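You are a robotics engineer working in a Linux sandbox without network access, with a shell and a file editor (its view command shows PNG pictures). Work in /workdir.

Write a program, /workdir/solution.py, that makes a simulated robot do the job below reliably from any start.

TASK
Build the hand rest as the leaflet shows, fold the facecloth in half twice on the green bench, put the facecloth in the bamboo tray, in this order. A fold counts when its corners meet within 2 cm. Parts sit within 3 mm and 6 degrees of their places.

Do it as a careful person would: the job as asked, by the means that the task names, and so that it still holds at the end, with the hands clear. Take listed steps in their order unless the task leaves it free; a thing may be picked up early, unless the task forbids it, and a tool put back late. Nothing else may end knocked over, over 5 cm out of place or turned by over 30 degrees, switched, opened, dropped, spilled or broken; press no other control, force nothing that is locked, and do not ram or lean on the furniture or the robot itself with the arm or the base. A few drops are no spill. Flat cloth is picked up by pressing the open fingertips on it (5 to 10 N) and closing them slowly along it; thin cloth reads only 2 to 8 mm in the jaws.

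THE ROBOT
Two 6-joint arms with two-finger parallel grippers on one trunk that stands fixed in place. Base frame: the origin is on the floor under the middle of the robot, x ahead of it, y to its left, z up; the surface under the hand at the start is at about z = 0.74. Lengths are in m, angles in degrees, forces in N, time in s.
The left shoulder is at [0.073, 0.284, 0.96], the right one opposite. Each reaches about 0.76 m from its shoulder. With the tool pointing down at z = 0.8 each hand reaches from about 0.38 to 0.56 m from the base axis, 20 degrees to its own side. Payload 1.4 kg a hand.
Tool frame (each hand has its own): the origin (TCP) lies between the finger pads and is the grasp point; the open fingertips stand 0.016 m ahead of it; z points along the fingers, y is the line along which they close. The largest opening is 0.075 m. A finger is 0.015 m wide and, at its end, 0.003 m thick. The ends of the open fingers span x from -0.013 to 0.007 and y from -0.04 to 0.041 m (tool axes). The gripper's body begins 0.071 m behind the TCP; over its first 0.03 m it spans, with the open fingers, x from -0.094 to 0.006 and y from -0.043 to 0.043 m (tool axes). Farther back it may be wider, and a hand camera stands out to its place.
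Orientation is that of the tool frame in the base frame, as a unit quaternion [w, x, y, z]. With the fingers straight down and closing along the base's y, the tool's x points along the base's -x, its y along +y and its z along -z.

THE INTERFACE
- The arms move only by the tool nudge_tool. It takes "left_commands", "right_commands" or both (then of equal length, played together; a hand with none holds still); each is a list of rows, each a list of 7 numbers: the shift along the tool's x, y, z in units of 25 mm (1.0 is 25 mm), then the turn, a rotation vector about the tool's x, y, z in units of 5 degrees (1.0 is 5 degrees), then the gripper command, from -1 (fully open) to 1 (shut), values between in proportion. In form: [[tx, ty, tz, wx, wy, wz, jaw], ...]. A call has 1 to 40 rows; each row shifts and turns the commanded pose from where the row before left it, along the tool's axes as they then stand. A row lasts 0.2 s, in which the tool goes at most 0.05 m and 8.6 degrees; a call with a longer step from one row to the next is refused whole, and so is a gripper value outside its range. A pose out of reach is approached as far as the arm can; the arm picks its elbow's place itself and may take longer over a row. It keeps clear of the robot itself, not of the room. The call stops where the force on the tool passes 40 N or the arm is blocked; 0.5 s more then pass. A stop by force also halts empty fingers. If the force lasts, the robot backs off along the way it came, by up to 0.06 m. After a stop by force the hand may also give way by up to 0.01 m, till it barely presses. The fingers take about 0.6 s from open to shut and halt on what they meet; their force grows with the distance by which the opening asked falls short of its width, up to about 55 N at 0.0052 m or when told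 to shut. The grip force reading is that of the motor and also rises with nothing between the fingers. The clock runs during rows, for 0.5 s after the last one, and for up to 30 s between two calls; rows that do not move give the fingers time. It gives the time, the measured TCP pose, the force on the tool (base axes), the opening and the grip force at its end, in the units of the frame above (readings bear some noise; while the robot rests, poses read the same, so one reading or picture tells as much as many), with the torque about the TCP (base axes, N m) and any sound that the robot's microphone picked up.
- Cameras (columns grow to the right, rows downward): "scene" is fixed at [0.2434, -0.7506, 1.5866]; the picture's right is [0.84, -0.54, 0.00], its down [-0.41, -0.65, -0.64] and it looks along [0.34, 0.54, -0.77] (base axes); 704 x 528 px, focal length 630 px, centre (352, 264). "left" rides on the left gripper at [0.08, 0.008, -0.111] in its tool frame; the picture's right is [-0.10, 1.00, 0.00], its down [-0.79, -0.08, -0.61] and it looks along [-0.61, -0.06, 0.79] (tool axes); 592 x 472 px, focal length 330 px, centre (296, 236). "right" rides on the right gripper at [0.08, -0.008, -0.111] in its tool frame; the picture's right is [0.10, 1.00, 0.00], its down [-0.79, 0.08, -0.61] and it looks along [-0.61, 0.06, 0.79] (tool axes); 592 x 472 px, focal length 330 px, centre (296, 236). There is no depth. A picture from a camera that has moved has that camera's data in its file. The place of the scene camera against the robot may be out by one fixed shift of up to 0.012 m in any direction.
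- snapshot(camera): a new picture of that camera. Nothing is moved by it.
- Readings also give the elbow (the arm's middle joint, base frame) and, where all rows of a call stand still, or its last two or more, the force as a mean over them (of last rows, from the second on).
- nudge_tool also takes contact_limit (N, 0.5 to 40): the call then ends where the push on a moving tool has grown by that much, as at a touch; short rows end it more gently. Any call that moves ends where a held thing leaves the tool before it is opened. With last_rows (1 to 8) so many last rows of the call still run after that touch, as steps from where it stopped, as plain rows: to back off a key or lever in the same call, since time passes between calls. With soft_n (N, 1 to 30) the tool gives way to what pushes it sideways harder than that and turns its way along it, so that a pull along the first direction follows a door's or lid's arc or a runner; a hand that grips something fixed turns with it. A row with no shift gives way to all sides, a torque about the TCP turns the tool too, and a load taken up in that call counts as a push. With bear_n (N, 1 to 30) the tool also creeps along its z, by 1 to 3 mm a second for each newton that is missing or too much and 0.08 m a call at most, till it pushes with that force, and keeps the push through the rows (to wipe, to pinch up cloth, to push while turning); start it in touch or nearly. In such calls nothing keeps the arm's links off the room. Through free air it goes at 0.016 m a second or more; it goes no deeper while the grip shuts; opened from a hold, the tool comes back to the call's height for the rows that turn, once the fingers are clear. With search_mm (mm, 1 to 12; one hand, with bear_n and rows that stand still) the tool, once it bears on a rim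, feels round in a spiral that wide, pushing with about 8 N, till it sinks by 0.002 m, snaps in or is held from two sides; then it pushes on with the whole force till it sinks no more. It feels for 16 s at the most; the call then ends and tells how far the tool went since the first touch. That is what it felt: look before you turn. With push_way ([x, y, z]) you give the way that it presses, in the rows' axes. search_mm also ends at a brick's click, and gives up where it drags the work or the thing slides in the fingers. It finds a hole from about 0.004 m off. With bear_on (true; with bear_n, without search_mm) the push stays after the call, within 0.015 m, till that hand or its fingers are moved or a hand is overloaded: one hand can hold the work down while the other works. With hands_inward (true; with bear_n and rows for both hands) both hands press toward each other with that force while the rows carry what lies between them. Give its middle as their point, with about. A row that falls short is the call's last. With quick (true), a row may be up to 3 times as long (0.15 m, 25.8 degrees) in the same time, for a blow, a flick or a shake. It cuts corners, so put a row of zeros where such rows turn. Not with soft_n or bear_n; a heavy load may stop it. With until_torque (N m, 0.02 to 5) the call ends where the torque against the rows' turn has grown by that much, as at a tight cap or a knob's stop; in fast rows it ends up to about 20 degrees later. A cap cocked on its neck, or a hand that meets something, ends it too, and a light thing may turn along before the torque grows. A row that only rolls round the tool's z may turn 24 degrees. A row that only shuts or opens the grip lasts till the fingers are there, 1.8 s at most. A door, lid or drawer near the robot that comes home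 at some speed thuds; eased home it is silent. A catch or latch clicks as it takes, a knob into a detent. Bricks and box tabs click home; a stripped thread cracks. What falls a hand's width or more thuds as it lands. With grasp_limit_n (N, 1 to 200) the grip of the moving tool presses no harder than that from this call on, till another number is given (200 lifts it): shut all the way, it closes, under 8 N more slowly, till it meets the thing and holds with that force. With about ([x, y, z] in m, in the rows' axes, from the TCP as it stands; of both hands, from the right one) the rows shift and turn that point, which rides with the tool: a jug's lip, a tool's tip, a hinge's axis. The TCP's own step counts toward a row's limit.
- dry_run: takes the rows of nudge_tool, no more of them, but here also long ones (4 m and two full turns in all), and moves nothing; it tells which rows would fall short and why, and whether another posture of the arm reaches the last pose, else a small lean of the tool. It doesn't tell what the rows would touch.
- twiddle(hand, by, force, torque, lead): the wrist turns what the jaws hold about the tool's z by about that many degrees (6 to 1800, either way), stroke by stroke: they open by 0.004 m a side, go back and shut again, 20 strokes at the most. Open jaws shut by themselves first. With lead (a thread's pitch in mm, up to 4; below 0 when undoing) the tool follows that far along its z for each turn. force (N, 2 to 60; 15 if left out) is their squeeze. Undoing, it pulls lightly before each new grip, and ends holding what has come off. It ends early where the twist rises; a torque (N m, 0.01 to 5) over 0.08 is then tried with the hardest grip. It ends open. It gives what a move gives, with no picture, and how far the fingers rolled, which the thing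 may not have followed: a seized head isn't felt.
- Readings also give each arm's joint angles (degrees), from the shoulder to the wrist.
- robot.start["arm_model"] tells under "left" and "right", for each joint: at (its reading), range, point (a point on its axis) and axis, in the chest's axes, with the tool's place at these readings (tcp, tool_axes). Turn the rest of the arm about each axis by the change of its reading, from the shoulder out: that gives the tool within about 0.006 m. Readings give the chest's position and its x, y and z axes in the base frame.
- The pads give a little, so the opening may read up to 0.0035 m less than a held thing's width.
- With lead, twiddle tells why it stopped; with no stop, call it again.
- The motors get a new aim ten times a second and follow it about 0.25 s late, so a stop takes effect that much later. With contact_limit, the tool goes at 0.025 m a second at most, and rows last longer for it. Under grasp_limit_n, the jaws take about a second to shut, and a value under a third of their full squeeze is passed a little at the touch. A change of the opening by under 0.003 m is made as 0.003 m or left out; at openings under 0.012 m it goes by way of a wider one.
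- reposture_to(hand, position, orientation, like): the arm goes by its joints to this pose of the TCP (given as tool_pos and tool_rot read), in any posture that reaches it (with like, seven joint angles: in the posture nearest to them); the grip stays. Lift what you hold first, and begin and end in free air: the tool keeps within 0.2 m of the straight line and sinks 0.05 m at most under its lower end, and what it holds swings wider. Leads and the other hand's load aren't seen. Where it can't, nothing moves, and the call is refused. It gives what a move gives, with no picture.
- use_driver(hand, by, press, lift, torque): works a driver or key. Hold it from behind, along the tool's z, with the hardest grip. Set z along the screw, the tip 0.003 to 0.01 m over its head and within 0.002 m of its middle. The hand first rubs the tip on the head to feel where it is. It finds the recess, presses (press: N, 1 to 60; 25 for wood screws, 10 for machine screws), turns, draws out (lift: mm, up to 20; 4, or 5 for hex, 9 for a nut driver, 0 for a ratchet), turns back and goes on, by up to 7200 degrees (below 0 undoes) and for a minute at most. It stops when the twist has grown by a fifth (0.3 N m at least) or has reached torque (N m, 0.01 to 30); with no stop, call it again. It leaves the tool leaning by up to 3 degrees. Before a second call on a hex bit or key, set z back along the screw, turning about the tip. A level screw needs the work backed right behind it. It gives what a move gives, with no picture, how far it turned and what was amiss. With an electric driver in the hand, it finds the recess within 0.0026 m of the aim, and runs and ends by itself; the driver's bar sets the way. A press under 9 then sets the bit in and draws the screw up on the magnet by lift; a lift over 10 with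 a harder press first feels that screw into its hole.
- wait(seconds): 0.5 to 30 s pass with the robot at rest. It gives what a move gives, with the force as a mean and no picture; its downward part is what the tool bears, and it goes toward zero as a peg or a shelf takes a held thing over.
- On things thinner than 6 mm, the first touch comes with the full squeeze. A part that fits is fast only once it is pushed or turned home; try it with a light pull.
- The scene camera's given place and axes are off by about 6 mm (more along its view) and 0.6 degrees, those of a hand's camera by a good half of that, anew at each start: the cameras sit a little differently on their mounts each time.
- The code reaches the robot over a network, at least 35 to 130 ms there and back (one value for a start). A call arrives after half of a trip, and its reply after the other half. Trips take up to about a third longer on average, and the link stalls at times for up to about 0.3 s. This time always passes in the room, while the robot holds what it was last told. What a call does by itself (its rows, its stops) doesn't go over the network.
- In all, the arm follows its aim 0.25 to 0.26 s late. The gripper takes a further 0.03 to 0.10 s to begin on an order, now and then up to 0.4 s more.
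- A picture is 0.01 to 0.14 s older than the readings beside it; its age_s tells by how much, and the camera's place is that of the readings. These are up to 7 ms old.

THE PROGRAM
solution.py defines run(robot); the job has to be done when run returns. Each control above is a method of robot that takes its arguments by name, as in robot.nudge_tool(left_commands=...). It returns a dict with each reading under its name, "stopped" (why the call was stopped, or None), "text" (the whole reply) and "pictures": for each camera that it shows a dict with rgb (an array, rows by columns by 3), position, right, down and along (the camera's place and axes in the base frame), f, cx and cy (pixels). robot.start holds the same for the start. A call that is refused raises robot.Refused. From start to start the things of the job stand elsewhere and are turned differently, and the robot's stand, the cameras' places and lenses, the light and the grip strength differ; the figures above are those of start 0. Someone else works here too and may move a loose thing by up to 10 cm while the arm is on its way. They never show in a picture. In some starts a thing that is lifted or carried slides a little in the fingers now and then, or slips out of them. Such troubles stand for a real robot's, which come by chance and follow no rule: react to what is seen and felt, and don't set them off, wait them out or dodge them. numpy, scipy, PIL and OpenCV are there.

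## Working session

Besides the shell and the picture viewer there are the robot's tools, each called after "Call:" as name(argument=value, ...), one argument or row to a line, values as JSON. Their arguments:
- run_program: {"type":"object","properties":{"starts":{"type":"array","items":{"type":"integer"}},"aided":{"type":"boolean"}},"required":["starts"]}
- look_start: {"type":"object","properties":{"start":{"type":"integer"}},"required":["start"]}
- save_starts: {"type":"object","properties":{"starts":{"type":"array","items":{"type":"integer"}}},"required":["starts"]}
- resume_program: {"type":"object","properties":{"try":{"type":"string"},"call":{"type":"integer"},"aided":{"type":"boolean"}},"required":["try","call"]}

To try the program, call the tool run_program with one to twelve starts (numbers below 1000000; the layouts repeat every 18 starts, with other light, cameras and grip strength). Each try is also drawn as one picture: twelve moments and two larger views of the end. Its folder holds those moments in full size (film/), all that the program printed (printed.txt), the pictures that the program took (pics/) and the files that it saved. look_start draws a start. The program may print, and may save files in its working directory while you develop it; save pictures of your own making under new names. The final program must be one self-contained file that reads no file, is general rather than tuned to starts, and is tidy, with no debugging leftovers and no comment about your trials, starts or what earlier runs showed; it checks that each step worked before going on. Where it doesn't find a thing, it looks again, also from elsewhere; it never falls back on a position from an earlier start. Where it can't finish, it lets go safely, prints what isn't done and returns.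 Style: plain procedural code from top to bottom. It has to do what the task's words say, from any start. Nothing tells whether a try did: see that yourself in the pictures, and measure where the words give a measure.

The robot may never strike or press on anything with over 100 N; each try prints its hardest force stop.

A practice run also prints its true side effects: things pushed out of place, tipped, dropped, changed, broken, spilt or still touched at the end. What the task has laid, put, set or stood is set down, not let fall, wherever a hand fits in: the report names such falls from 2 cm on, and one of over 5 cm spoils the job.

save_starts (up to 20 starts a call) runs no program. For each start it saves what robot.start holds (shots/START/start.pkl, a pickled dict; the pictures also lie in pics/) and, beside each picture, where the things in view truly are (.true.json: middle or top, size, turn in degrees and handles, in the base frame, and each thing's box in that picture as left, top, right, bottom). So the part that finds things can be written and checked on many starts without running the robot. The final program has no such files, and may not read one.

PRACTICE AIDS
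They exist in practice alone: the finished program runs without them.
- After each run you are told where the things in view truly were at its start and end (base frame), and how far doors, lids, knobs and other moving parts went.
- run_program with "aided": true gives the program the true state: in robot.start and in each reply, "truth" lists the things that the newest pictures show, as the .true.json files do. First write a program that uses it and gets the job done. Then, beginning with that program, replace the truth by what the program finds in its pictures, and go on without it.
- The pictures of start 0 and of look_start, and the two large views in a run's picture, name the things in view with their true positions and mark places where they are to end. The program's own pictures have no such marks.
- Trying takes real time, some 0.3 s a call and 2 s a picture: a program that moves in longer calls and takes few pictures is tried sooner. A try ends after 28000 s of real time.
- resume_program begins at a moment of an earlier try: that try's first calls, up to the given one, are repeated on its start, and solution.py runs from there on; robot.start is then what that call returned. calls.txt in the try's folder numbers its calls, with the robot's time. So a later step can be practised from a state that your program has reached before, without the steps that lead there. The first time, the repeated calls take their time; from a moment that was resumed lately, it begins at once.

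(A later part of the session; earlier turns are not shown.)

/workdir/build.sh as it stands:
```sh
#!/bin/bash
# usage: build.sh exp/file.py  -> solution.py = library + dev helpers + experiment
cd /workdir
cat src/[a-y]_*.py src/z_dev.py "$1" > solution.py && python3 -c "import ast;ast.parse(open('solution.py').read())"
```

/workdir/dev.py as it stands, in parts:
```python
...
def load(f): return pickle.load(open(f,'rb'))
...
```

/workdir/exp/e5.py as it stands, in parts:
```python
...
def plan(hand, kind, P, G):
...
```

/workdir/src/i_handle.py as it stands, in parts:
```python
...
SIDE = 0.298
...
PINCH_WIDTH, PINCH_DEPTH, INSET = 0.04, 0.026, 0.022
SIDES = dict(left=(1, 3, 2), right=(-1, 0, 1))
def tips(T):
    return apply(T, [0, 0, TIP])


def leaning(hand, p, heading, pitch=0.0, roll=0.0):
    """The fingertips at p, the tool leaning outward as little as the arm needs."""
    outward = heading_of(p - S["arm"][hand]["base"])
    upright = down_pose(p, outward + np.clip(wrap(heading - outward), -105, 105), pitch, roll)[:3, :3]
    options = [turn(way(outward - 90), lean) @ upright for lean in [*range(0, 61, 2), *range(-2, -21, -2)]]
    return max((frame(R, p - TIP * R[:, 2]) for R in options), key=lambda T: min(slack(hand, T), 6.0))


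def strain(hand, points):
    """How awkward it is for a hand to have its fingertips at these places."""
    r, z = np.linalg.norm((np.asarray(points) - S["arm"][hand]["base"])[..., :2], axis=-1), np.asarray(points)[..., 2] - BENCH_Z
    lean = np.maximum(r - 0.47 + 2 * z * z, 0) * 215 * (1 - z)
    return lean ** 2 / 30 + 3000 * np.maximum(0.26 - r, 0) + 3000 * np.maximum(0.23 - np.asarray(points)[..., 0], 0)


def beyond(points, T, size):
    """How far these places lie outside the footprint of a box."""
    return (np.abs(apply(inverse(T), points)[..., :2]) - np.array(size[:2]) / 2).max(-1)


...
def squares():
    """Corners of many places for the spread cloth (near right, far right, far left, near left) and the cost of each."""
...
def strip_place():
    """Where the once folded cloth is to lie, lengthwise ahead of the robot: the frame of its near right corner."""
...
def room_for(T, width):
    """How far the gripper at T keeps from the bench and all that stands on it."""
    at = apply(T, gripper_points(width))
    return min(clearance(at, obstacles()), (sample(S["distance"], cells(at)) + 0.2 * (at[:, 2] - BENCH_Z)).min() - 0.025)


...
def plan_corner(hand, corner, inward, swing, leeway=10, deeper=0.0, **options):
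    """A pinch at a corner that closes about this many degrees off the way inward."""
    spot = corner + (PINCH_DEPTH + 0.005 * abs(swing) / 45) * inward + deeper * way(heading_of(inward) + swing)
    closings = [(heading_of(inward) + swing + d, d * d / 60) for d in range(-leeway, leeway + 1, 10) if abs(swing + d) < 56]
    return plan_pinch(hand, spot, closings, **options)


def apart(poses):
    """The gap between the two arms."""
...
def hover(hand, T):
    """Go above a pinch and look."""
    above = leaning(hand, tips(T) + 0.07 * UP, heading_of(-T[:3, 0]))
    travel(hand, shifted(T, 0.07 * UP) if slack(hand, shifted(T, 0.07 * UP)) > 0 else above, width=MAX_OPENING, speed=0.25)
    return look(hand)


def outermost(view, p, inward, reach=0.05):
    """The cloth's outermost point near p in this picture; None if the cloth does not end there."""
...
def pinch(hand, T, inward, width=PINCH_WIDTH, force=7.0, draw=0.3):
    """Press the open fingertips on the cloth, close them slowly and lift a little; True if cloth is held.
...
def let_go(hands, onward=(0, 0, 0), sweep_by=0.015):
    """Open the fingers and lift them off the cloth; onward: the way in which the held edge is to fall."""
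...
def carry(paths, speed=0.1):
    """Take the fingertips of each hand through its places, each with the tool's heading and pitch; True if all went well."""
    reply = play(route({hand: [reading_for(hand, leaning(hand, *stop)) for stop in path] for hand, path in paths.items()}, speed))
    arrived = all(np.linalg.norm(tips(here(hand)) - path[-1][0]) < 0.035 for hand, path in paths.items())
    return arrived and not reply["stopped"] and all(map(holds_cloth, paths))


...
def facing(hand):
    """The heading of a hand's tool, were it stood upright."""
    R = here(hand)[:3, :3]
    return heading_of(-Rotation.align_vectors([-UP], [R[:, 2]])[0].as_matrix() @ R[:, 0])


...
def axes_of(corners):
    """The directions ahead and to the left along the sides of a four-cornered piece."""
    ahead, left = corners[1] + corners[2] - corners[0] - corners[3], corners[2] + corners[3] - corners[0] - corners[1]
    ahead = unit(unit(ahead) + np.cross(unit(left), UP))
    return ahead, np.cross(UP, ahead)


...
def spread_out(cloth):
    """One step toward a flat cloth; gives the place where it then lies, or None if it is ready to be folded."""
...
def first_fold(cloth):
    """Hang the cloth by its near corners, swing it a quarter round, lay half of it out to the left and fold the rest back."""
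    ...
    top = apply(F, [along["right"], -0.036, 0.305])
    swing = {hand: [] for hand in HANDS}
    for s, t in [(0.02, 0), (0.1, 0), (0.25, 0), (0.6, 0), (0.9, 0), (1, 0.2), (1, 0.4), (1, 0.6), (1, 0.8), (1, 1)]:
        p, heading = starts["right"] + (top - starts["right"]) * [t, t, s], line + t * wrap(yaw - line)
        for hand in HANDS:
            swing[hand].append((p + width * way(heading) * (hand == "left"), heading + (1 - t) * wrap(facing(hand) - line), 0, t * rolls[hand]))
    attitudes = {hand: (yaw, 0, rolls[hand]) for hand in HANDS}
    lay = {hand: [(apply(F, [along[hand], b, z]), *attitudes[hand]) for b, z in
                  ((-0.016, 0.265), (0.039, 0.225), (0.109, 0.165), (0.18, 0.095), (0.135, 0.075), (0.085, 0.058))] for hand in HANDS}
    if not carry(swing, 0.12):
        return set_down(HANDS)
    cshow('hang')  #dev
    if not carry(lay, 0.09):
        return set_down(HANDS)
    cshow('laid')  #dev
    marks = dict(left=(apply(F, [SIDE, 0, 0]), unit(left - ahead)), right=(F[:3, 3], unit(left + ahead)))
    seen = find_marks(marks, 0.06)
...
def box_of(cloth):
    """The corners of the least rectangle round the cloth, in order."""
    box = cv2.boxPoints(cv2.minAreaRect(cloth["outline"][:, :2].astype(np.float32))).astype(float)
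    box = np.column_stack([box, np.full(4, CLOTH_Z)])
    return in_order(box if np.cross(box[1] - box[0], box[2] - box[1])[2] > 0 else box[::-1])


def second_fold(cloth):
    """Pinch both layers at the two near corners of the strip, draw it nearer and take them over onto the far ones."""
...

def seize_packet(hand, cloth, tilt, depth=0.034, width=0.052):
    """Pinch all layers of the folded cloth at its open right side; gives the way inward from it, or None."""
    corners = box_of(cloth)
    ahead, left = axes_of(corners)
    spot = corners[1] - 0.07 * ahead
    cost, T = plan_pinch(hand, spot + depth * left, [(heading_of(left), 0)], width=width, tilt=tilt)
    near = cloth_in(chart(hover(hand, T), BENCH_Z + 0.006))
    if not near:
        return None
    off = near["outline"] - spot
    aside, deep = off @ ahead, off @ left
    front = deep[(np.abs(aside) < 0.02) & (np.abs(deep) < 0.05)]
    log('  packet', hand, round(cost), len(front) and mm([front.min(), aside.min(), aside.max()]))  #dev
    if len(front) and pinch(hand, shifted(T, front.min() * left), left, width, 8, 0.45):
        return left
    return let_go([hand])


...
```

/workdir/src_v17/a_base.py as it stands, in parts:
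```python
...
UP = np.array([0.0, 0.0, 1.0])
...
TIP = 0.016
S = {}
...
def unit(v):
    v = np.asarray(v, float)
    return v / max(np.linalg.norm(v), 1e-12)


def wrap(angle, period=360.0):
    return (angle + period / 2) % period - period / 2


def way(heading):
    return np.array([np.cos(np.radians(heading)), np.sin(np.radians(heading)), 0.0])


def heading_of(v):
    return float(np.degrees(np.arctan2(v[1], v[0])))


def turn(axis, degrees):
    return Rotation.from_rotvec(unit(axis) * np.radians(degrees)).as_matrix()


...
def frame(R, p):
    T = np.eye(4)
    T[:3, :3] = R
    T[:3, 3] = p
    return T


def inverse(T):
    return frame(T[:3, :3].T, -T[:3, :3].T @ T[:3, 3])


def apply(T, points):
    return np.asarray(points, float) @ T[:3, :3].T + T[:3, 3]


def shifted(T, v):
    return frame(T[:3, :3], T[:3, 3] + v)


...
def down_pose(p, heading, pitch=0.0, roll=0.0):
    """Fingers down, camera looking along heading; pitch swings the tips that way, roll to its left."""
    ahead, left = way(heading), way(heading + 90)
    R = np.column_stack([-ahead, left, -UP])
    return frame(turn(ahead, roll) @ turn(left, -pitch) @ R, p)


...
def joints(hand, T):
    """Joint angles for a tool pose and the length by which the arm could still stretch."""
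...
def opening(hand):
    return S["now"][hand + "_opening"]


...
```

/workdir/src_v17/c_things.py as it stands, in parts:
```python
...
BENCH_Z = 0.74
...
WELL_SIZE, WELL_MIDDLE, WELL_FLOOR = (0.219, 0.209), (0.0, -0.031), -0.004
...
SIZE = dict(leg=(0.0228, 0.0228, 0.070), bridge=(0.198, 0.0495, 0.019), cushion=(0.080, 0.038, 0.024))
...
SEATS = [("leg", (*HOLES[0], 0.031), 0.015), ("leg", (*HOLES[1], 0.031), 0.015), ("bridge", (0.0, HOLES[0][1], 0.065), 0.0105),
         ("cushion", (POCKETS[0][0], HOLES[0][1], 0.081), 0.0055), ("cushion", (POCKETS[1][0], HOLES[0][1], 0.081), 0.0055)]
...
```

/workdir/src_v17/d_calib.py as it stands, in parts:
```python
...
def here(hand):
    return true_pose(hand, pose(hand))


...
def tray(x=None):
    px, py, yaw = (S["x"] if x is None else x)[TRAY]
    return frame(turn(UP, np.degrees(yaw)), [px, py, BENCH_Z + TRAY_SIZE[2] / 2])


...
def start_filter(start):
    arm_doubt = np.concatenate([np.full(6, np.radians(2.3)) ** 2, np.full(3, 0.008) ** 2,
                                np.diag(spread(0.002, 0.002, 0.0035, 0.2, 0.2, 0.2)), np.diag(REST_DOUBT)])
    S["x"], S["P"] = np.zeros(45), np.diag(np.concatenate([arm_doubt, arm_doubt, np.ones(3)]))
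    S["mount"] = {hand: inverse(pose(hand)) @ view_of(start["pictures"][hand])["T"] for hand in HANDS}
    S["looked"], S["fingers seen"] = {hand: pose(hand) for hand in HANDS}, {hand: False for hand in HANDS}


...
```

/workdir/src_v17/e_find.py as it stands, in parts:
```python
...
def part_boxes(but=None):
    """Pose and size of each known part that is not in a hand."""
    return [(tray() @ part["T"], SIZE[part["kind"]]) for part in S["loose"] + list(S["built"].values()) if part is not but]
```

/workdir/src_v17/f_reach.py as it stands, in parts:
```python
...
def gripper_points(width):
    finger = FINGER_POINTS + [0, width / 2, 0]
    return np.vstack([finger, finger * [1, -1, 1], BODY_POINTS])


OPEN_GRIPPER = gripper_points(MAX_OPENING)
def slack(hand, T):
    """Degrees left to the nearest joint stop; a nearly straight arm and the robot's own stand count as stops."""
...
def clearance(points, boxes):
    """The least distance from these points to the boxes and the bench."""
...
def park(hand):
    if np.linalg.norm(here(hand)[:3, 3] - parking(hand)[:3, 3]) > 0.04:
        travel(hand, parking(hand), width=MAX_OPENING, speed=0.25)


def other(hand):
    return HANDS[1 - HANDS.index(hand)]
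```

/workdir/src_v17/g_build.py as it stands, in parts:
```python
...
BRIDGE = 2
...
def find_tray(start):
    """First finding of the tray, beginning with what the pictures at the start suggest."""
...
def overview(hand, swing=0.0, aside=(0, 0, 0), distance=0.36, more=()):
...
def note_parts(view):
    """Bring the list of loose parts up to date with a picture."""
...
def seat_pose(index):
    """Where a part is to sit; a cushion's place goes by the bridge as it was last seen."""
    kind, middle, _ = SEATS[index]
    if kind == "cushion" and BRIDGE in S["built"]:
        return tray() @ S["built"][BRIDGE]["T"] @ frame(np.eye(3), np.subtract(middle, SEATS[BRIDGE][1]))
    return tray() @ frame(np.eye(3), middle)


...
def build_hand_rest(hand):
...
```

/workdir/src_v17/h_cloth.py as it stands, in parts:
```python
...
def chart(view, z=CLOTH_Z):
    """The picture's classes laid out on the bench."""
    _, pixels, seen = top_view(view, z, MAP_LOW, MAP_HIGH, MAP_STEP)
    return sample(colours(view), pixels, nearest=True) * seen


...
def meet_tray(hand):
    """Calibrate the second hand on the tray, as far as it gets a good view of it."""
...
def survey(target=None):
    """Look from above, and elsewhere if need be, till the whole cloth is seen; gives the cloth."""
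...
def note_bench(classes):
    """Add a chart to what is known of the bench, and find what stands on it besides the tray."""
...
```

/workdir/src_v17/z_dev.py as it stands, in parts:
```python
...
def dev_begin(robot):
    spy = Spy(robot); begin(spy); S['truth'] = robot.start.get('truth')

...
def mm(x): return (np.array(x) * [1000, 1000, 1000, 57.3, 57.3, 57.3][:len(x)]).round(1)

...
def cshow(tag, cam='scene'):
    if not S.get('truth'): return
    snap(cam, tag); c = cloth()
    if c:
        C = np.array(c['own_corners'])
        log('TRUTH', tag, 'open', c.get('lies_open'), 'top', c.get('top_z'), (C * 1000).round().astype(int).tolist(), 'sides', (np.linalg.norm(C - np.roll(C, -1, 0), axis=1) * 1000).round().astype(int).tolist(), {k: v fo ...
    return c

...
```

```bash
cd /workdir; cat src/e_find.py src/g_build.py
```

```text
# ---------------------------------------------------------------- finding the tray and the parts

def tray_guesses(view, count=8, step=0.004):
    """Likely poses of the tray, by sliding its outline over the picture as seen from above."""
    grid, pixels, seen = top_view(view, BENCH_Z + TRAY_SIZE[2], (0.0, -0.85), (0.9, 0.85), step)
    flat = cv2.GaussianBlur(np.log(sample(view["smooth"], pixels)), (0, 0), 0.6)
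    gx, gy = np.gradient(flat, axis=(0, 1))
    lines = ((gx + 1j * gy) ** 2).sum(2)
    lines *= ndimage.binary_erosion(seen, iterations=2) / (np.abs(lines) + 0.01)
    green = ramp(flat[..., 1] - flat[..., 0], 0, 0.08) * seen
    layers = [cv2.GaussianBlur(a.astype(np.float32), (0, 0), 1.2) for a in (lines.real, lines.imag, seen, green)]
    upper = TRAY_EDGES["facing"] == 0
    inside = np.array([[x, y, 0] for x in np.linspace(-0.1, 0.1, 7) for y in np.linspace(-0.125, 0.125, 7)])
    found = []
    for yaw in range(0, 360, 4):
        R = turn(UP, yaw)
        normals = (TRAY_EDGES["n"][upper] @ R.T @ [1, 1j, 0]) ** 2
        sums = []
        for layer, points, weights in zip(layers, [TRAY_EDGES["p"][upper]] * 3 + [inside], (normals.real, normals.imag, 1, 1)):
            kernel = np.zeros((95, 95), np.float32)
            np.add.at(kernel, tuple(np.round((points @ R.T)[:, :2] / step + 47).astype(int).T), weights)
            sums.append(cv2.filter2D(layer, -1, kernel, borderType=cv2.BORDER_CONSTANT))
        score = (sums[0] + sums[1] - 3 * sums[3]) / (sums[2] + 120)
        at = np.unravel_index(score.argmax(), score.shape)
        found.append((score[at], yaw, grid[at] - UP * TRAY_SIZE[2] / 2))
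    guesses = []
    for _, yaw, p in sorted(found, key=lambda f: -f[0]):
        if all(abs(wrap(yaw - a)) > 6 or np.linalg.norm(p - b) > 0.015 for a, b in guesses):
            guesses.append((yaw, p))
    return [frame(turn(UP, yaw), p) for yaw, p in guesses[:count]]


def search_tray(view):
    """The best fit of the tray anywhere in a picture whose camera's place is only roughly known."""
    doubt = spread(0.01, 0.01, 0.012, 3.5, 3.5, 3.0)
    fits = [best_fit(view, TRAY_EDGES, guess, doubt, [(guess @ part["T"], np.add(SIZE[part["kind"]], 0.01)) for part in S["built"].values()], 3)
            for guess in tray_guesses(view)]
    return max(fits, key=lambda fit: fit["merit"])


def tints(pixels):
    """Redness, yellowness and brightness, as logarithms."""
    r, g, b = np.moveaxis(np.log(pixels), -1, 0)
    return np.stack([r - g, g - b, g], -1)


def note_bamboo(view):
    """Keep the colour of the tray's deck, against which the parts' colours are judged."""
    spots = apply(tray(), [[x, y, 0.011] for x in np.linspace(-0.1, 0.1, 21) for y in (0.082, 0.09, 0.13, 0.137)])
    pixels = project(view, spots)
    seen = sample(view["free"], pixels, nearest=True) > 0
    for B, size in part_boxes():
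        seen &= ~behind(view, spots, B, size)
    if seen.sum() > 20:
        S["bamboo"][view["hand"]] = np.median(tints(sample(view["smooth"], pixels[seen])), axis=0)


def likeness(view, kind):
    """How much each pixel has the colour of this kind of part, from 0 to 1."""
    if kind not in view:
        red, yellow, light = np.moveaxis(tints(view["smooth"]) - S["bamboo"][view["hand"]], -1, 0)
        brown = red - 0.65 * yellow
        view[kind] = dict(
            leg=ramp(yellow, 0.10, 0.25),
            bridge=ramp(brown, 0.07, 0.14) * ramp(brown, 0.5, 0.4) * ramp(light, 0.2, -0.1),
            cushion=ramp(yellow, -0.10, -0.20) * ramp(red, -0.34, -0.28) * ramp(brown, 0.22, 0.14) * ramp(light, -1.0, -0.6),
        )[kind].astype(np.float32)
    return view[kind]


def colour_match(view, kind, T, blockers):
    """By how much the part's colour is stronger within its outline than round it; 0 if little of it is in view."""
    points = silhouette(SURFACE[kind], apply(inverse(T), view["T"][:3, 3]))
    means = []
    for spots in (np.vstack([points["p"] * 0.4, points["p"] * 0.75]), points["p"] + 0.005 * points["n"]):
        spots = apply(T, spots)
        pixels = project(view, spots)
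        seen = sample(view["free"], pixels, nearest=True) > 0
        for B, size in blockers:
            seen &= ~behind(view, spots, B, size)
        if seen.mean() < 0.25:
            return 0.0
        means.append(sample(likeness(view, kind), pixels[seen]).mean())
    return float(means[0] - means[1])


def floor_under(p):
    """Height of what a part rests on here: the tray's well, its rim and deck, or the bench."""
    local = apply(inverse(tray()), p)[:2]
    if (np.abs(local - WELL_MIDDLE) < np.array(WELL_SIZE) / 2).all():
        return tray()[2, 3] + WELL_FLOOR
    return BENCH_Z + TRAY_SIZE[2] * (np.abs(local) < np.array(TRAY_SIZE[:2]) / 2).all()


def in_axes(R, doubt):
    """A covariance given in outer axes, in the axes of a part that is turned by R."""
    M = np.kron(np.eye(2), R.T)
    return M @ doubt @ M.T


def fit_part(view, kind, T, doubt, blockers):
    """Fit a part near T (doubt in the base's axes); its merit counts both outline and colour."""
    fit = best_fit(view, edges_of(kind), T, in_axes(T[:3, :3], doubt), blockers, 3, 0.92, (0, -0.8, 0.8, -1.6, 1.6))
    fit["colour"] = colour_match(view, kind, fit["T"], blockers)
    fit["good"] = fit["count"] >= 25 and fit["share"] > 0.45 and fit["colour"] > 0.35 and fit["share"] + fit["colour"] > 1.1
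    fit["merit"] += fit["colour"]
    return fit


def paint_boxes(image, view, boxes, value):
    for B, size in boxes:
        corners = apply(B, np.array(np.meshgrid(*[(-s / 2, s / 2) for s in size])).reshape(3, -1).T)
        if apply(inverse(view["T"]), corners)[:, 2].min() > 0.02:
            cv2.fillConvexPoly(image, cv2.convexHull(np.clip(project(view, corners), -3000, 3000).astype(np.int32)), value)


def find_parts(view, kind, blockers):
    """All loose parts of this kind in the picture, standing or lying."""
    like = likeness(view, kind) * view["free"]
    paint_boxes(like, view, blockers, 0)
    votes = (2 * like - 1) * view["free"]
    count, _, stats, middles = cv2.connectedComponentsWithStats(
        cv2.morphologyEx((like > 0.5).astype(np.uint8), cv2.MORPH_OPEN, np.ones((7, 7), np.uint8)))
    found = []
    for k in np.argsort(-stats[1:, 4])[:8] + 1:
        spot = on_plane(view, middles[k], BENCH_Z + 0.02)
        area = stats[k, 4] * (np.linalg.norm(spot - view["T"][:3, 3]) / view["f"]) ** 2
        if np.linalg.norm(spot - tray()[:3, 3]) > 0.33 or spot[0] < 0.17 or not 0.1 < area / (max(SIZE[kind]) * SIZE[kind][1]) < 5:
            continue
        fits = []
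        for R0 in (np.eye(3), turn([0, 1, 0] if kind == "leg" else [1, 0, 0], 90)):
            height = np.abs(R0[2]) @ SIZE[kind] / 2
            options = [best_cover(view, votes, kind, turn(UP, yaw) @ R0, height, middles[k])
                       for yaw in (range(0, 180, 10) if kind != "leg" or R0[2, 2] < 0.5 else [0])]
            T = max(options, key=lambda option: option[0])[1]
            fits.append(fit_part(view, kind, T, spread(0.005, 0.005, 0.001, 0.5, 0.5, 6), blockers))
            fits[-1]["merit"] += 0.25 * R0[2, 2]
        found.append(max(fits, key=lambda fit: fit["merit"]))
        found[-1]["merit"] += 0.4 * (floor_under(found[-1]["T"][:3, 3]) > BENCH_Z)
        log('   cand', kind, [(round(f['share'], 2), round(f['colour'], 2), f['count'], mm(apply(inverse(tray()), f['T'][:3, 3])).tolist()) for f in fits]) if S.get('verbose') else 0  #dev
    kept = []
    for fit in sorted(found, key=lambda fit: -fit["merit"]):
        if fit["good"] and fit["share"] + fit["colour"] > 1.25 and all(np.linalg.norm(fit["T"][:3, 3] - T[:3, 3]) > max(SIZE[kind]) * 0.4 for T in kept):
            kept.append(fit["T"])
    return kept


def best_cover(view, votes, kind, R, height, pixel):
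    """Slide a part's outline over the votes near a pixel; gives the votes that it gathers at best, and its pose."""
    def resting(at):
        return frame(R, on_plane(view, at, floor_under(on_plane(view, at, BENCH_Z + 0.015 + height)) + height))
    coloured = SURFACE[kind][(SURFACE[kind] @ R[2] > 0) | (kind != "cushion")]
    hull = cv2.convexHull((project(view, apply(resting(pixel), coloured)) - pixel).astype(np.float32) / 2)
    reach = int(min(np.abs(hull).max(), 150)) + 2
    shape = np.zeros((2 * reach + 1, 2 * reach + 1), np.float32)
    cv2.fillConvexPoly(shape, np.round(hull + reach).astype(np.int32), 1)
    near = np.arange(-int(1.6 * reach), int(1.6 * reach) + 1) * 2.0
    sums = cv2.matchTemplate(sample(votes, np.stack(np.meshgrid(near, near), -1) + pixel, nearest=True), shape, cv2.TM_CCORR)
    _, most, _, at = cv2.minMaxLoc(sums)
    return most, resting(pixel + near[np.array(at) + reach])


def part_boxes(but=None):
    """Pose and size of each known part that is not in a hand."""
    return [(tray() @ part["T"], SIZE[part["kind"]]) for part in S["loose"] + list(S["built"].values()) if part is not but]


# ---------------------------------------------------------------- the hand rest

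GRIP_HEIGHT = dict(leg=0.010, bridge=0.0025, cushion=0.0045)
BRIDGE = 2


def locate_tray(hand, guesses, load=None):
    """Look where the tray is thought to be, and round about, till all of it is seen; calibrate the hand on it."""
    spots = list(guesses) + [np.array([x, y * np.sign(S["arm"][hand]["base"][1]), BENCH_Z])
                             for x, y in ((0.42, 0.3), (0.42, 0.05), (0.35, 0.5), (0.55, 0.2))]
    for _ in range(8):
        if not spots:
            break
        travel(hand, vantage(hand, spots.pop(0), 0.40), load, MAX_OPENING if load is None else None)
        view = look(hand)
        fit = search_tray(view)
        log('locate', hand, fit['share'], fit['count'], fit['T'][:3, 3])  #dev
        if fit["share"] > 0.78 and fit["count"] > (250 if S["built"] else 330):
            moved = offset(tray(), fit["T"])
            if not S["bamboo"] or hand in S["bamboo"] or np.linalg.norm(moved[:2]) > 0.06 or abs(moved[5]) > 0.2:
                loosen(TRAY, np.eye(3), 0.0)
                S["x"][TRAY] = [*fit["T"][:2, 3], np.radians(heading_of(fit["T"][:3, 0]))]
            if see_tray(view, part_boxes(), fit["T"])["good"]:
                if hand not in S["bamboo"]:
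                    note_bamboo(view)
                if hand in S["bamboo"]:
                    return view
        if fit["share"] > 0.7 and len(guesses) < 4:
            guesses = [*guesses, fit["T"][:3, 3]]
            spots.insert(0, fit["T"][:3, 3] + 0.03 * way(120 * len(guesses)))
    raise Unfinished("the tray was not found")


def find_tray(start):
    """First finding of the tray, beginning with what the pictures at the start suggest."""
    views = [hand_view(hand, start["pictures"][hand]) for hand in HANDS] + [view_of(start["pictures"]["scene"])]
    fit = max((search_tray(view) for view in views), key=lambda fit: fit["merit"] + fit["count"] / 3000)
    hand = min(HANDS, key=lambda h: np.linalg.norm(fit["T"][:3, 3] - S["arm"][h]["base"]))
    park(other(hand))
    return locate_tray(hand, [fit["T"][:3, 3]])


def tray_view(hand, more=()):
    """A picture from where the hand is, set right by the tray; None if the tray is not where it was."""
    view = look(hand)
    fit = see_tray(view, part_boxes() + list(more))
    log('  tray', round(fit['share'], 2), fit['count'])  #dev
    return view if fit["good"] or fit["count"] < 60 else None


def overview(hand, swing=0.0, aside=(0, 0, 0), distance=0.36, more=()):
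    if hand in S["bamboo"]:
        travel(hand, vantage(hand, tray()[:3, 3] + aside, distance, swing), width=MAX_OPENING)
        view = tray_view(hand, more)
        if view:
            return view
    return locate_tray(hand, [tray()[:3, 3]])


def note_parts(view):
    """Bring the list of loose parts up to date with a picture."""
    built = [(tray() @ part["T"], SIZE[part["kind"]]) for part in S["built"].values()]
    for kind in SIZE:
        found = [dict(kind=kind, T=inverse(tray()) @ T) for T in find_parts(view, kind, built)]
        missed = [part for part in S["loose"] if part["kind"] == kind and
                  all(np.linalg.norm(part["T"][:3, 3] - new["T"][:3, 3]) > 0.035 for new in found)]
        left = sum(seat[0] == kind for index, seat in enumerate(SEATS) if index not in S["built"])
        S["loose"] = [part for part in S["loose"] if part["kind"] != kind] + (found + missed)[:left]
    log('  loose', [(p['kind'][0], mm(p['T'][:3, 3]).tolist(), round(float(p['T'][2, 2]), 1)) for p in S['loose']])  #dev


def loose_parts(hand, kind):
    """The known loose parts of this kind; while parts are missing, look for them from several sides."""
    looks = [(30, (0, 0, 0)), (-30, (0, 0, 0)), (35, 0.13 * way(-90)), (-35, 0.13 * way(90)), (0, 0.14 * way(180)), (0, 0.12 * way(0))]
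    for count, (swing, aside) in enumerate(looks + [(None, None)]):
        parts = [part for part in S["loose"] if part["kind"] == kind]
        if parts and (count >= 2 or len(S["loose"]) + len(S["built"]) == len(SEATS)):
            return parts
        if swing is None:
            raise Unfinished("no loose %s was found" % kind)
        note_parts(overview(hand, swing, aside))


def seat_pose(index):
    """Where a part is to sit; a cushion's place goes by the bridge as it was last seen."""
    kind, middle, _ = SEATS[index]
    if kind == "cushion" and BRIDGE in S["built"]:
        return tray() @ S["built"][BRIDGE]["T"] @ frame(np.eye(3), np.subtract(middle, SEATS[BRIDGE][1]))
    return tray() @ frame(np.eye(3), middle)


def likes(kind, T):
    """The poses that look the same as T and leave the part's y axis level."""
    if kind != "leg":
        return [T @ frame(turn(UP, yaw), 0) for yaw in (0, 180)]
    axis = T[:3, 2] * np.sign(T[2, 2] or 1)
    if axis[2] > 0.9:
        return [frame(np.column_stack([np.cross(y, axis), y, axis]), T[:3, 3])
                for y in (unit(np.cross(axis, way(yaw))) for yaw in range(0, 360, 15))]
    return [frame(np.column_stack([np.cross(y, z), y, z]), T[:3, 3])
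            for z in (axis, -axis) for y in (unit(np.cross(UP, axis)), unit(np.cross(axis, UP)))]


def grip_on(kind, pitch):
    """The tool's pose in the frame of a part that it holds."""
    T = down_pose([0, 0, GRIP_HEIGHT[kind] + 0.012 * (abs(pitch) > 45)], 0, pitch)
    return shifted(T, 0.002 * T[:3, 0] - (0.008 - 0.002 * (kind == "leg")) * T[:3, 2])


def jaws_for(kind):
    return min(SIZE[kind][1] + 0.022, MAX_OPENING)


def awkwardness(hand, T, width, boxes):
    """Cost of working at a pose: little reach or room left, a leaning tool, little of the tray in view."""
    lean = np.degrees(np.arccos(np.clip(-T[2, 2], -1, 1)))
    if lean > 66:
        return 1e4
    reach = min(slack(hand, T), slack(hand, shifted(T, 0.05 * UP)) + 2)
    if reach < -10:
        return 1e3 - reach
    room = clearance(apply(T, gripper_points(width)), boxes)
    c = apply(inverse(T @ S["mount"][hand]) @ tray(), TRAY_EDGES["p"][::6])
    u, v = (c[:, :2] / np.maximum(c[:, 2:], 0.01)).T
    seen = ((np.abs(u) < 0.88) & (v > -0.7) & (v < 0.4 * np.abs(u) - 0.1)).mean()
    return 15 * max(0, 9 - reach) + 3e4 * max(0, 0.002 - room) + lean / 2 + 0.05 * abs(joints(hand, T)[0][5]) + 40 * max(0, 0.4 - seen)


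def plan_grip(hand, part, index):
    """The grip that best suits both taking the part and seating it: cost, the tool in the part's frame, the part."""
    kind, boxes, plans = part["kind"], obstacles(part), []
    T = tray() @ part["T"]
    for pitch in range(-25, 36, 5) if abs(T[2, 2]) > 0.9 else [-65, -60, -55, -50, 50, 55, 60, 65]:
        grip = grip_on(kind, pitch)
        put = min(awkwardness(hand, G @ grip, SIZE[kind][1] + 0.012, boxes) for G in likes(kind, seat_pose(index)))
        plans += [(put + awkwardness(hand, P @ grip, jaws_for(kind), boxes), inverse(T) @ P @ grip, part) for P in likes(kind, T)]
    return min(plans, key=lambda plan: plan[0])


def follow_part(hand, part):
    """Look at a loose part from near by; False if it is no longer there."""
    view = tray_view(hand)
    if not view:
        return False
    doubt = spread(0.003, 0.003, 0.002, 2, 2, 3) if part.get("perched") else spread(0.004, 0.004, 0.0005, 0.3, 0.3, 3)
    fit = fit_part(view, part["kind"], tray() @ part["T"], doubt, part_boxes(part))
    log('  part', round(fit['share'], 2), fit['count'], round(fit['colour'], 2), mm(offset(tray() @ part['T'], fit['T'])), off_truth(part['kind'], fit['T']))  #dev
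    if fit["good"]:
        part["T"] = inverse(tray()) @ fit["T"]
    return fit["good"]


def forget(part):
    S["loose"] = [known for known in S["loose"] if known is not part]


def holding(hand, kind):
    return SIZE[kind][1] - 0.009 < opening(hand) < SIZE[kind][1] + 0.004


def take_part(hand, part, grip):
    """Pick a part up; gives its pose in the tool's frame, or None if it was gone or is not held."""
    kind = part["kind"]
    goal = lambda height=0.0: shifted(tray() @ part["T"] @ grip, height * UP)
    travel(hand, goal(0.05), width=jaws_for(kind))
    there = follow_part(hand, part)
    if there:
        correct(hand, goal(0.03))
        there = not correct(hand, goal())["stopped"]
        settle(hand, goal(), 0.002)
        there = there and follow_part(hand, part)
    forget(part)
    if there:
        settle(hand, goal(), 0.003)
        held = inverse(here(hand)) @ tray() @ part["T"]
        squared = Rotation.from_rotvec(np.cross(held[:3, :3] @ grip[:3, 1], [0, 1, 0])).as_matrix()
        set_jaws(hand, 0.0, 4)
        show('closed', hand)  #dev
        if holding(hand, kind):
            return frame(squared @ held[:3, :3], held[:3, 3] * [1, 0, 1])
        set_jaws(hand, jaws_for(kind), 3)
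    go(hand, shifted(here(hand), 0.06 * UP), speed=0.1)
    return None


def in_hand(view, kind, held):
    """How the part lies in the fingers, and whether it has slid from where it was held."""
    tool, T = view["tool"], view["tool"] @ held
    edges = edges_of(kind, min(1.0, (opening(view["hand"]) + 0.0013) / SIZE[kind][1]))
    near = fit_edges(view, edges, T, in_axes(held[:3, :3], spread(0.001, 0.001, 0.001, 0.5, 0.7, 0.5)), scales=SCALES[2:])
    far = best_fit(view, edges, T, in_axes(held[:3, :3], spread(0.007, 0.001, 0.007, 0.5, 8, 0.5)), (), 8, 0.95, (-0.5, 0.5, -1, 1))
    worth = [fit["share"] + colour_match(view, kind, fit["T"], []) for fit in (near, far)]
    slid = near["share"] < 0.65 and far["share"] > 0.7 and worth[1] > worth[0] + 0.25
    log('  hand', [(round(f['share'], 2), f['count'], round(w, 2), mm(np.kron(np.eye(2), held[:3, :3]) @ offset(T, f['T']))[[0, 2, 4]].tolist()) for f, w in zip((near, far), worth)], 'SLID' * int(slid), off_truth(kind, (far if slid else near)['T']))  #dev
    return inverse(tool) @ (far if slid else near)["T"], slid


def see_bridge(view, blockers):
    """Bring the seated bridge's pose up to date, for it has some play on its legs."""
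    bridge, seat = S["built"][BRIDGE], seat_pose(BRIDGE)
    fit = best_fit(view, edges_of("bridge"), tray() @ bridge["T"], spread(0.001, 0.001, 0.0005, 0.2, 0.2, 0.4), blockers + part_boxes(bridge))
    log('  bridge', round(fit['share'], 2), fit['count'], mm(offset(seat, fit['T'])), off_truth('bridge', fit['T']))  #dev
    if fit["share"] > 0.6 and fit["count"] > 30 and np.linalg.norm(offset(seat, fit["T"])[:3]) < 0.005:
        bridge["T"] = inverse(tray()) @ fit["T"]


def seat_part(hand, index, held):
    """Carry the part to its place and sink it in."""
    kind, _, depth = SEATS[index]
    if held[2, 2] > 0:
        held = held @ frame(turn([1, 0, 0], 180), 0)
    spin = inverse(seat_pose(index)) @ min(likes(kind, seat_pose(index)), key=lambda G: awkwardness(
        hand, G @ inverse(held), SIZE[kind][1] + 0.012, obstacles()))
    taken = held
    goal = lambda gap: shifted(seat_pose(index) @ spin @ inverse(held), (depth + gap) * UP)
    travel(hand, goal(0.016), apply(held, SURFACE[kind][::3]), speed=0.13)
    for attempt in range(4):
        for gap in (0.011, 0.007, 0.004):
            if not holding(hand, kind):
                return
            view = tray_view(hand, [(here(hand) @ held, SIZE[kind])])
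            if not view:
                view = locate_tray(hand, [tray()[:3, 3]], apply(held, SURFACE[kind][::3]))
                travel(hand, goal(0.016), apply(held, SURFACE[kind][::3]), speed=0.13)
                continue
            held, slid = in_hand(view, kind, taken)
            taken = held if slid else taken
            if kind == "cushion":
                see_bridge(view, [(view["tool"] @ held, SIZE[kind])])
            correct(hand, goal(gap))
        for _ in range(4):
            if np.linalg.norm((here(hand) @ held)[:2, 3] - seat_pose(index)[:2, 3]) > 0.0007:
                correct(hand, goal(0.003))
        log('  over', mm(offset(seat_pose(index) @ spin, here(hand) @ held)))  #dev
        if np.linalg.norm((here(hand) @ held)[:2, 3] - seat_pose(index)[:2, 3]) > 0.004 and attempt < 3:
            continue
        if attempt % 2 == 0:
            move(hand, shifted(S["aim"][hand], -(depth + 0.022) * UP), speed=0.03)
        else:
            play({hand: [S["aim"][hand]] * 5}, bear_n=12, search_mm=4, push_way=list(map(float, -pose(hand)[2, :3])))
        high = (here(hand) @ held)[2, 3] - seat_pose(index)[2, 3]
        show('pressed', hand); log('  high', round(high * 1000, 1), mm(offset(seat_pose(index) @ spin, here(hand) @ held)))  #dev
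        ease_off(hand)
        show('eased', hand)  #dev
        if high < max(0.25 * depth, 0.002) or attempt == 3:
            return
        rise(hand, depth + 0.012 - high)


def misfit(view, index):
    """By how much the part's outline lies off its place in the picture (None if little of it is seen), and its pose."""
    kind, seat = SEATS[index][0], seat_pose(index)
    others = [(shifted(B, -0.0015 * UP), size) for B, size in part_boxes() if np.linalg.norm(B[:3, 3] - seat[:3, 3]) > 0.01]
    others += [(tray() @ frame(np.eye(3), TRAY_BOXES[0][0]), TRAY_BOXES[0][1])]
    fit = fit_part(view, kind, seat, spread(0.003, 0.003, 0.003, 2.5, 2.5, 2), others)
    X, u, across, _ = seen_edges(view, edges_of(kind), fit["T"], others)
    if len(X) < 30:
        return None, fit["T"]
    shift = ((u - project(view, apply(seat @ inverse(fit["T"]), X))) * across).sum(1)
    off = np.percentile(np.abs(shift) * np.linalg.norm(X - view["T"][:3, 3], axis=1) / view["f"], 90)
    log('  sits', index, round(fit['share'], 2), fit['count'], round(fit['colour'], 2), mm(offset(seat, fit['T'])), 'off', round(off * 1000, 1), in_tray(kind))  #dev
    return off if fit["share"] > 0.6 and (fit["colour"] > 0.2 or fit["share"] > 0.8) else np.inf, fit["T"]


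def inspect(hand, indices):
    """Look at these parts from the side of the rest; one that two pictures show out of place counts as loose again."""
    seat = seat_pose(BRIDGE)
    swing = wrap(heading_of(seat[:3, 1]) - heading_of(seat[:3, 3] - S["arm"][hand]["base"]), 180)
    swing = float(np.clip(swing, -45, 45))
    doubted = {index: [] for index in indices}
    for turned in (swing, 0.4 * swing - 25 * np.sign(swing or 1), 0.7 * swing):
        view = overview(hand, turned, 0.8 * (seat[:3, 3] - tray()[:3, 3]), 0.28)
        if max(S["built"]) > BRIDGE:
            see_bridge(view, [])
        for index in list(doubted):
            off, T = misfit(view, index)
            if off is not None:
                doubted[index].append((off, T))
                if off < 0.0017:
                    del doubted[index]
        if all(len(sightings) >= 2 for sightings in doubted.values()):
            break
    for index, sightings in doubted.items():
        if sightings:
            off, T = min(sightings, key=lambda sighting: sighting[0])
            part = S["built"].pop(index)
            if np.isfinite(off):
                S["loose"].append(dict(part, T=inverse(tray()) @ T, perched=True))
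    return view


def build_hand_rest(hand):
    for _ in range(14):
        missing = [index for index in range(len(SEATS)) if index not in S["built"]]
        if not missing:
            return
        index, kind = missing[0], SEATS[missing[0]][0]
        parts = loose_parts(hand, kind)
        parts = [part for part in parts if part.get("perched")] or parts
        cost, grip, part = min((plan_grip(hand, part, index) for part in parts), key=lambda plan: plan[0])
        log('=====', index, kind, hand, round(cost), mm(part['T'][:3, 3]), 'lean', np.degrees(np.arccos(min(1, -grip[2, 2]))).round())  #dev
        if cost > 1000:
            forget(part)
            continue
        held = take_part(hand, part, grip)
        if held is not None:
            seat_part(hand, index, held)
            S["built"][index] = dict(kind=kind, T=inverse(tray()) @ seat_pose(index))
            set_jaws(hand, SIZE[kind][1] + 0.014, 3)
            rise(hand, 0.05)
            loosen(TRAY, np.diag([0.001, 0.001, 0.007]) ** 2)
            inspect(hand, [k for k in S["built"] if SEATS[k][0] == kind])
        if index not in S["built"] and not any(part.get("perched") for part in S["loose"]):
            note_parts(overview(hand))
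    raise Unfinished("the hand rest is not complete")
```

```bash
cd /workdir; python3 - <<'EOF'
s=open('src/i_handle.py').read()
s=s[:s.index('def seize_packet(')].rstrip()+'\n'
s=s.replace("(0.135, 0.075), (0.085, 0.058))","(0.13, 0.075), (0.07, 0.05))")
open('src/i_handle.py','w').write(s)
open('src/j_stow.py','w').write('''

# ---------------------------------------------------------------- the folded cloth into the tray

STOW_PATH = ((-0.125, 0.24), (-0.125, 0.2), (-0.1, 0.165), (-0.06, 0.13), (-0.015, 0.09), (0.035, 0.048), (0.07, 0.018))


def well():
    return tray() @ frame(np.eye(3), [*WELL_MIDDLE, WELL_FLOOR])


def plan_stow(hand, inner):
    """The diagonal of the well along which the hanging cloth is best laid, and the stops on the way.
    inner: 1 or -1, the side of the tool toward which the cloth lay."""
    plans = []
    for diagonal in range(45, 360, 90):
        onward = way(heading_of(well()[:3, 0]) + diagonal)
        for side in (inner, -inner):
            for tip in (0, 12, 24):
                heading = heading_of(-side * onward) - 90
                stops = [(well()[:3, 3] + s * onward + z * UP, heading, 0, -side * tip) for s, z in STOW_PATH]
                poses = [leaning(hand, *stop) for stop in stops[1::2] + stops[-1:]]
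                flaps = np.array([p + s * way(heading) - 0.07 * UP for p, *_ in stops[:4] for s in (-0.09, -0.05, 0.05, 0.09)])
                cost = 30 * (side != inner) + 0.2 * tip + 1500 * max(0, 0.015 - clearance(flaps, part_boxes()))
                cost += 15 * max(0, 5 - min(slack(hand, T) for T in poses)) + np.degrees(np.arccos(min(1, -poses[-1][2, 2]))) / 2
                cost += 3 * max(abs(wrap(heading - heading_of(stop[0] - S["arm"][hand]["base"]))) - 105 for stop in stops).clip(0)
                cost += 1e4 * max(0, 0.012 - min(clearance(apply(T, gripper_points(0.06)), part_boxes()) for T in poses))
                plans.append((cost, onward, stops, (diagonal, side == inner, tip)))
    best = min(plans, key=lambda plan: plan[0])
    log('  stow', round(best[0]), best[3])  #dev
    return best[1:3]


def seize_packet(hand, cloth):
    """Pinch all four layers at the corner where the cloth's own corners meet; gives the way inward from it, or None."""
    corners = box_of(cloth)
    ahead, left = axes_of(corners)
    corner, inward = corners[1], unit(left - ahead)
    cost, T = plan_corner(hand, corner, inward, 0, 30, 0.016, width=0.06, tilt=17)
    seen = outermost(hover(hand, T), corner, inward) if cost < 150 else None
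    log('  packet', hand, round(cost), 'closing', round(wrap(heading_of(T[:3, 1]) - heading_of(inward), 180)), None if seen is None else mm(seen - corner))  #dev
    if seen is not None and pinch(hand, shifted(T, seen - corner), inward, 0.06, 8, 0.45):
        return inward
    return let_go([hand])


def stow(hand, cloth):
    """Lift the folded cloth by its four corners, take it over and lay it out in the well."""
    inward = seize_packet(hand, cloth)
    if inward is None:
        return
    cshow('pinched')  #dev
    onward, stops = plan_stow(hand, np.sign(here(hand)[:3, 1] @ inward))
    start, end, base = tips(here(hand)), stops[0][0], S["arm"][hand]["base"]
    top = start + 0.06 * inward
    top = top - max(0, np.linalg.norm((top - base)[:2]) - 0.48) * unit((top - base) * [1, 1, 0]) + 0.225 * UP
    over_rest = beyond(np.linspace(top, end, 20), seat_pose(BRIDGE), SIZE["bridge"]).min() < 0.07
    twists = wrap(facing(hand) - heading_of(top - base)), wrap(stops[0][1] - heading_of(end - base))
    path = [(start + (top - start) * s, facing(hand)) for s in (0.25, 0.5, 0.75, 1.0)]
    for s in np.linspace(0, 1, 7):
        p = top + s * (end - top)
        p[2] = BENCH_Z + 0.32 if over_rest else p[2]
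        path.append((p, heading_of(p - base) + twists[0] + s * (twists[1] - twists[0]), 0, s * stops[0][3]))
    ok = carry({hand: path}, 0.1)
    log('  lifted', ok, opening(hand), over_rest); cshow('hang')  #dev
    carry({hand: stops[:4]}, 0.07)
    cshow('touch')  #dev
    carry({hand: stops[4:]}, 0.07)
    log('  laid', opening(hand), mm(tips(here(hand)) - stops[-1][0])); cshow('laid')  #dev
    let_go([hand], onward, 0.005)
''')
EOF
cat > exp/e20.py <<'EOF'

def box_log(c):
    log('BOX', mm(np.linalg.norm(box_of(c) - np.roll(box_of(c), 1, 0), axis=1)[:2]), round(c['area'], 4))

def job(robot):
    dev_begin(robot); start_filter(S['robot'].start)
    S.update(loose=[], built={}, bamboo={}, bench=0, cloth=None)
    view = find_tray(S['robot'].start); note_parts(view); first = view['hand']
    note_bench(chart(view))
    build_hand_rest(first)
    park(first); meet_tray(other(first))
    c = survey()
    for k in range(9):
        S['squares'] = squares()
        cshow('state')
        where = spread_out(c)
        if where is None: break
        c = survey(where)
    else:
        return
    first_fold(c)
    cshow('folded')
    c = survey(apply(strip_place(), [0.15, 0.075, 0])); box_log(c)
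    if c['area'] > 0.056: return
    second_fold(c)
    cshow('folded')
    c = survey(c['middle']); box_log(c)
    if c['area'] > 0.033: return
    park('left')
    overview('right')
    stow('right', c)
    cshow('stowed')
    c = survey(well()[:3, 3]); box_log(c)
    park('right'); park('left')

def run(robot):
    try:
        job(robot)
    except Exception as e:
        import traceback
        log('FAILED', traceback.format_exc()[-700:])
EOF
./build.sh exp/e20.py
cat > exp/k34.py <<'EOF'
exec(open('/workdir/exp/lay.py').read().split("if __name__")[0])
import time
def log(*a): print(*a,end=' ')
seen=load('exp/states.pkl')
for s in sorted(seen):
    r=load(seen[s]); S.update(r['S']); S['loose']=[]; S['built']={}
    S['built']={k:dict(kind=SEATS[k][0],T=inverse(tray())@seat_pose(k)) for k in range(5)}
    print(s,end=' '); t=time.time(); F=strip_place(); ahead,left=F[:3,0],F[:3,1]
    corners=apply(F,[[0,0,0],[SIDE,0,0],[SIDE,0.15,0],[0,0.15,0]])
    beside=leaning("left", corners[3] + INSET * (ahead - left), heading_of(-left), 30)
    for hand in ('right','left'):
        side,near,_=SIDES[hand]
        cost,T=plan_corner(hand, corners[near], unit(ahead-side*left), side * 45, 0, 0.006, beside=beside, width=0.046, tilt=12, toward=-side * left)
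        beside=T; print(hand[0],round(cost),round(np.degrees(np.arcsin(-side * T[:3, 2] @ left))),end=' ')
    drag = next((d for d in np.arange(0, 0.12, 0.01) if strain("right", corners[1] - d * ahead) < 14), 0.12)
    inward=unit(left-ahead)
    cost,T=plan_corner('right', corners[1]-drag*ahead, inward, 0, 30, 0.016, width=0.06, tilt=17)
    print('drag',round(drag,2),'packet',round(cost),round(wrap(heading_of(T[:3, 1]) - heading_of(inward), 180)),end=' ')
    t=time.time(); plan_stow('right',np.sign(T[:3,1]@inward)); print(round(time.time()-t,1))
EOF
python3 exp/k34.py
```

```text
0 strip [ 0.29 -0.07] 15 58 r 32 30 l 138 30 drag 0.04 packet 27 -10 Traceback (most recent call last):
  File "/workdir/exp/k34.py", line 19, in <module>
    t=time.time(); plan_stow('right',np.sign(T[:3,1]@inward)); print(round(time.time()-t,1))
                   ~~~~~~~~~^^^^^^^^^^^^^^^^^^^^^^^^^^^^^^^^^
  File "lib", line 1887, in plan_stow
AttributeError: 'float' object has no attribute 'clip'
```

```bash
cd /workdir; python3 - <<'EOF'
s=open('src/j_stow.py').read()
s=s.replace('''3 * max(abs(wrap(heading - heading_of(stop[0] - S["arm"][hand]["base"]))) - 105 for stop in stops).clip(0)''','''3 * max(0, *[abs(wrap(heading - heading_of(stop[0] - S["arm"][hand]["base"]))) - 105 for stop in stops])''')
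open('src/j_stow.py','w').write(s)
s=open('exp/k34.py').read()
s=s.replace("beside=T; print(hand[0],round(cost),","g=apart({hand:T,other(hand):beside}); beside=T; print(hand[0],round(cost),'s%d g%d m%d'%(slack(hand,T),1000*g,1000*room_for(shifted(T,0.017*UP),0.056)),")
open('exp/k34.py','w').write(s)
EOF
python3 exp/k34.py
```

```text
0 strip [ 0.29 -0.07] 15 58 r 32 s9 g10 m14 30 l 138 s0 g10 m14 30 drag 0.04 packet 27 -10   stow 0 (135, np.True_, 0) 0.4
1 strip [0.33 0.1 ] 5 149 r 31 s49 g10 m14 30 l 195 s-2 g10 m14 30 drag 0.12 packet 32 -10   stow 17 (225, np.True_, 0) 0.5
2 strip [ 0.31 -0.  ] 5 96 r 31 s23 g10 m14 30 l 192 s-2 g10 m14 30 drag 0.08 packet 27 -10   stow 0 (135, np.True_, 0) 0.5
3 strip [ 0.3  -0.09] 25 50 r 37 s11 g21 m13 35 l 467 s-21 g11 m14 25 drag 0.05 packet 32 -20   stow 0 (135, np.True_, 0) 0.5
4 strip [0.32 0.1 ] 5 138 r 31 s49 g10 m14 30 l 245 s-6 g10 m14 30 drag 0.12 packet 32 -10   stow 17 (315, np.True_, 0) 0.5
5 strip [0.3  0.01] 5 92 r 31 s24 g10 m14 30 l 260 s-7 g10 m14 30 drag 0.08 packet 27 -20   stow 17 (225, np.True_, 0) 0.5
6 strip [ 0.28 -0.1 ] 20 49 r 92 s4 g10 m14 30 l 445 s-19 g21 m13 35 drag 0.02 packet 47 -20   stow 0 (135, np.True_, 0) 0.5
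7 strip [ 0.32 -0.05] 20 71 r 32 s19 g10 m14 30 l 144 s0 g10 m14 30 drag 0.09 packet 27 -20   stow 0 (135, np.True_, 0) 0.5
8 strip [ 0.28 -0.  ] 0 91 r 31 s19 g10 m14 30 l 233 s-5 g10 m14 30 drag 0.04 packet 27 -20   stow 9 (45, np.True_, 12) 0.5
9 strip [ 0.28 -0.1 ] 20 49 r 81 s4 g10 m14 30 l 445 s-19 g21 m13 35 drag 0.02 packet 32 -20   stow 0 (135, np.True_, 0) 0.4
10 strip [ 0.31 -0.02] 5 95 r 31 s20 g10 m14 30 l 171 s-1 g10 m14 30 drag 0.07 packet 27 -20   stow 0 (135, np.True_, 0) 0.4
11 strip [ 0.31 -0.06] 30 168 r 184 s19 g13 m-1 40 l 498 s-20 g5 m15 15 drag 0.08 packet 32 -20   stow 0 (135, np.True_, 0) 0.5
13 strip [ 0.28 -0.09] 20 50 r 33 s7 g10 m14 30 l 445 s-19 g21 m13 35 drag 0.03 packet 32 -20   stow 9 (45, np.True_, 12) 0.5
14 strip [ 0.3  -0.02] 5 87 r 31 s19 g10 m14 30 l 189 s-2 g10 m14 30 drag 0.06 packet 27 -20   stow 1 (135, np.True_, 0) 0.5
15 strip [0.31 0.16] 5 170 r 31 s60 g10 m14 30 l 175 s0 g32 m13 40 drag 0.12 packet 37 -10   stow 0 (135, np.True_, 0) 0.5
16 strip [ 0.3  -0.06] 15 64 r 32 s12 g10 m14 30 l 161 s0 g10 m14 30 drag 0.06 packet 27 -20   stow 17 (225, np.True_, 0) 0.5
```

```bash
cd /workdir; python3 - <<'EOF'
exec(open('/workdir/dev.py').read())
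S['x']=np.zeros(45)
print(S['arm']['left']['range'].round().tolist())
for x,y,yaw in ((0.33,0.1,5),(0.31,0,5),(0.3,-0.06,15),(0.34,0,5),(0.31,0,-5)):
  for tilt in (12,6,0):
    F=frame(turn(UP,yaw),[x,y,BENCH_Z]); p=apply(F,[0.005,0.128,0.005])
    R=turn(way(yaw-90),tilt)@down_pose(p,yaw-90,30)[:3,:3]; T=frame(R,p-TIP*R[:,2])
    P=apply(T,OPEN_GRIPPER)
    print(x,y,yaw,tilt,joints('left',T)[0].round(),round(slack('left',T)),P[:,0].min().round(3),np.linalg.norm(P[:,:2]-[0.06,0.3],axis=1).min().round(3))
EOF
```

```text
[[-148.0, 173.0], [-88.0, 118.0], [2.0, 175.0], [-88.0, 88.0], [2.0, 178.0], [-118.0, 118.0]]
0.33 0.1 5 12 [  6.  14. 152.  -4.  63. -78.] -2 0.236 0.177
0.33 0.1 5 6 [  5.  17. 146.   6.  62. -79.] 4 0.253 0.194
0.33 0.1 5 0 [  4.  20. 139.  15.  60. -79.] 11 0.26 0.203
0.31 0 5 12 [ 31.  16. 152. -16.  73. -53.] -2 0.216 0.174
0.31 0 5 6 [ 29.  17. 147.  -7.  69. -54.] 3 0.233 0.192
0.31 0 5 0 [ 26.  20. 141.   2.  65. -55.] 9 0.24 0.205
0.3 -0.06 15 12 [ 50.  18. 150. -20.  87. -27.] 0 0.17 0.158
0.3 -0.06 15 6 [ 46.  19. 147. -15.  81. -28.] 3 0.189 0.163
0.3 -0.06 15 0 [ 43.  20. 143.  -9.  75. -29.] 7 0.202 0.169
0.34 0 5 12 [ 28.  20. 146. -12.  71. -56.] 4 0.246 0.202
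0.34 0 5 6 [ 26.  21. 140.  -3.  67. -57.] 10 0.263 0.22
0.34 0 5 0 [ 24.  24. 134.   6.  64. -58.] 16 0.27 0.235
0.31 0 -5 12 [ 27.  20. 145.  -7.  67. -67.] 5 0.24 0.208
0.31 0 -5 6 [ 25.  22. 138.   3.  64. -68.] 12 0.254 0.228
0.31 0 -5 0 [ 24.  25. 132.  13.  62. -68.] 18 0.268 0.24
```

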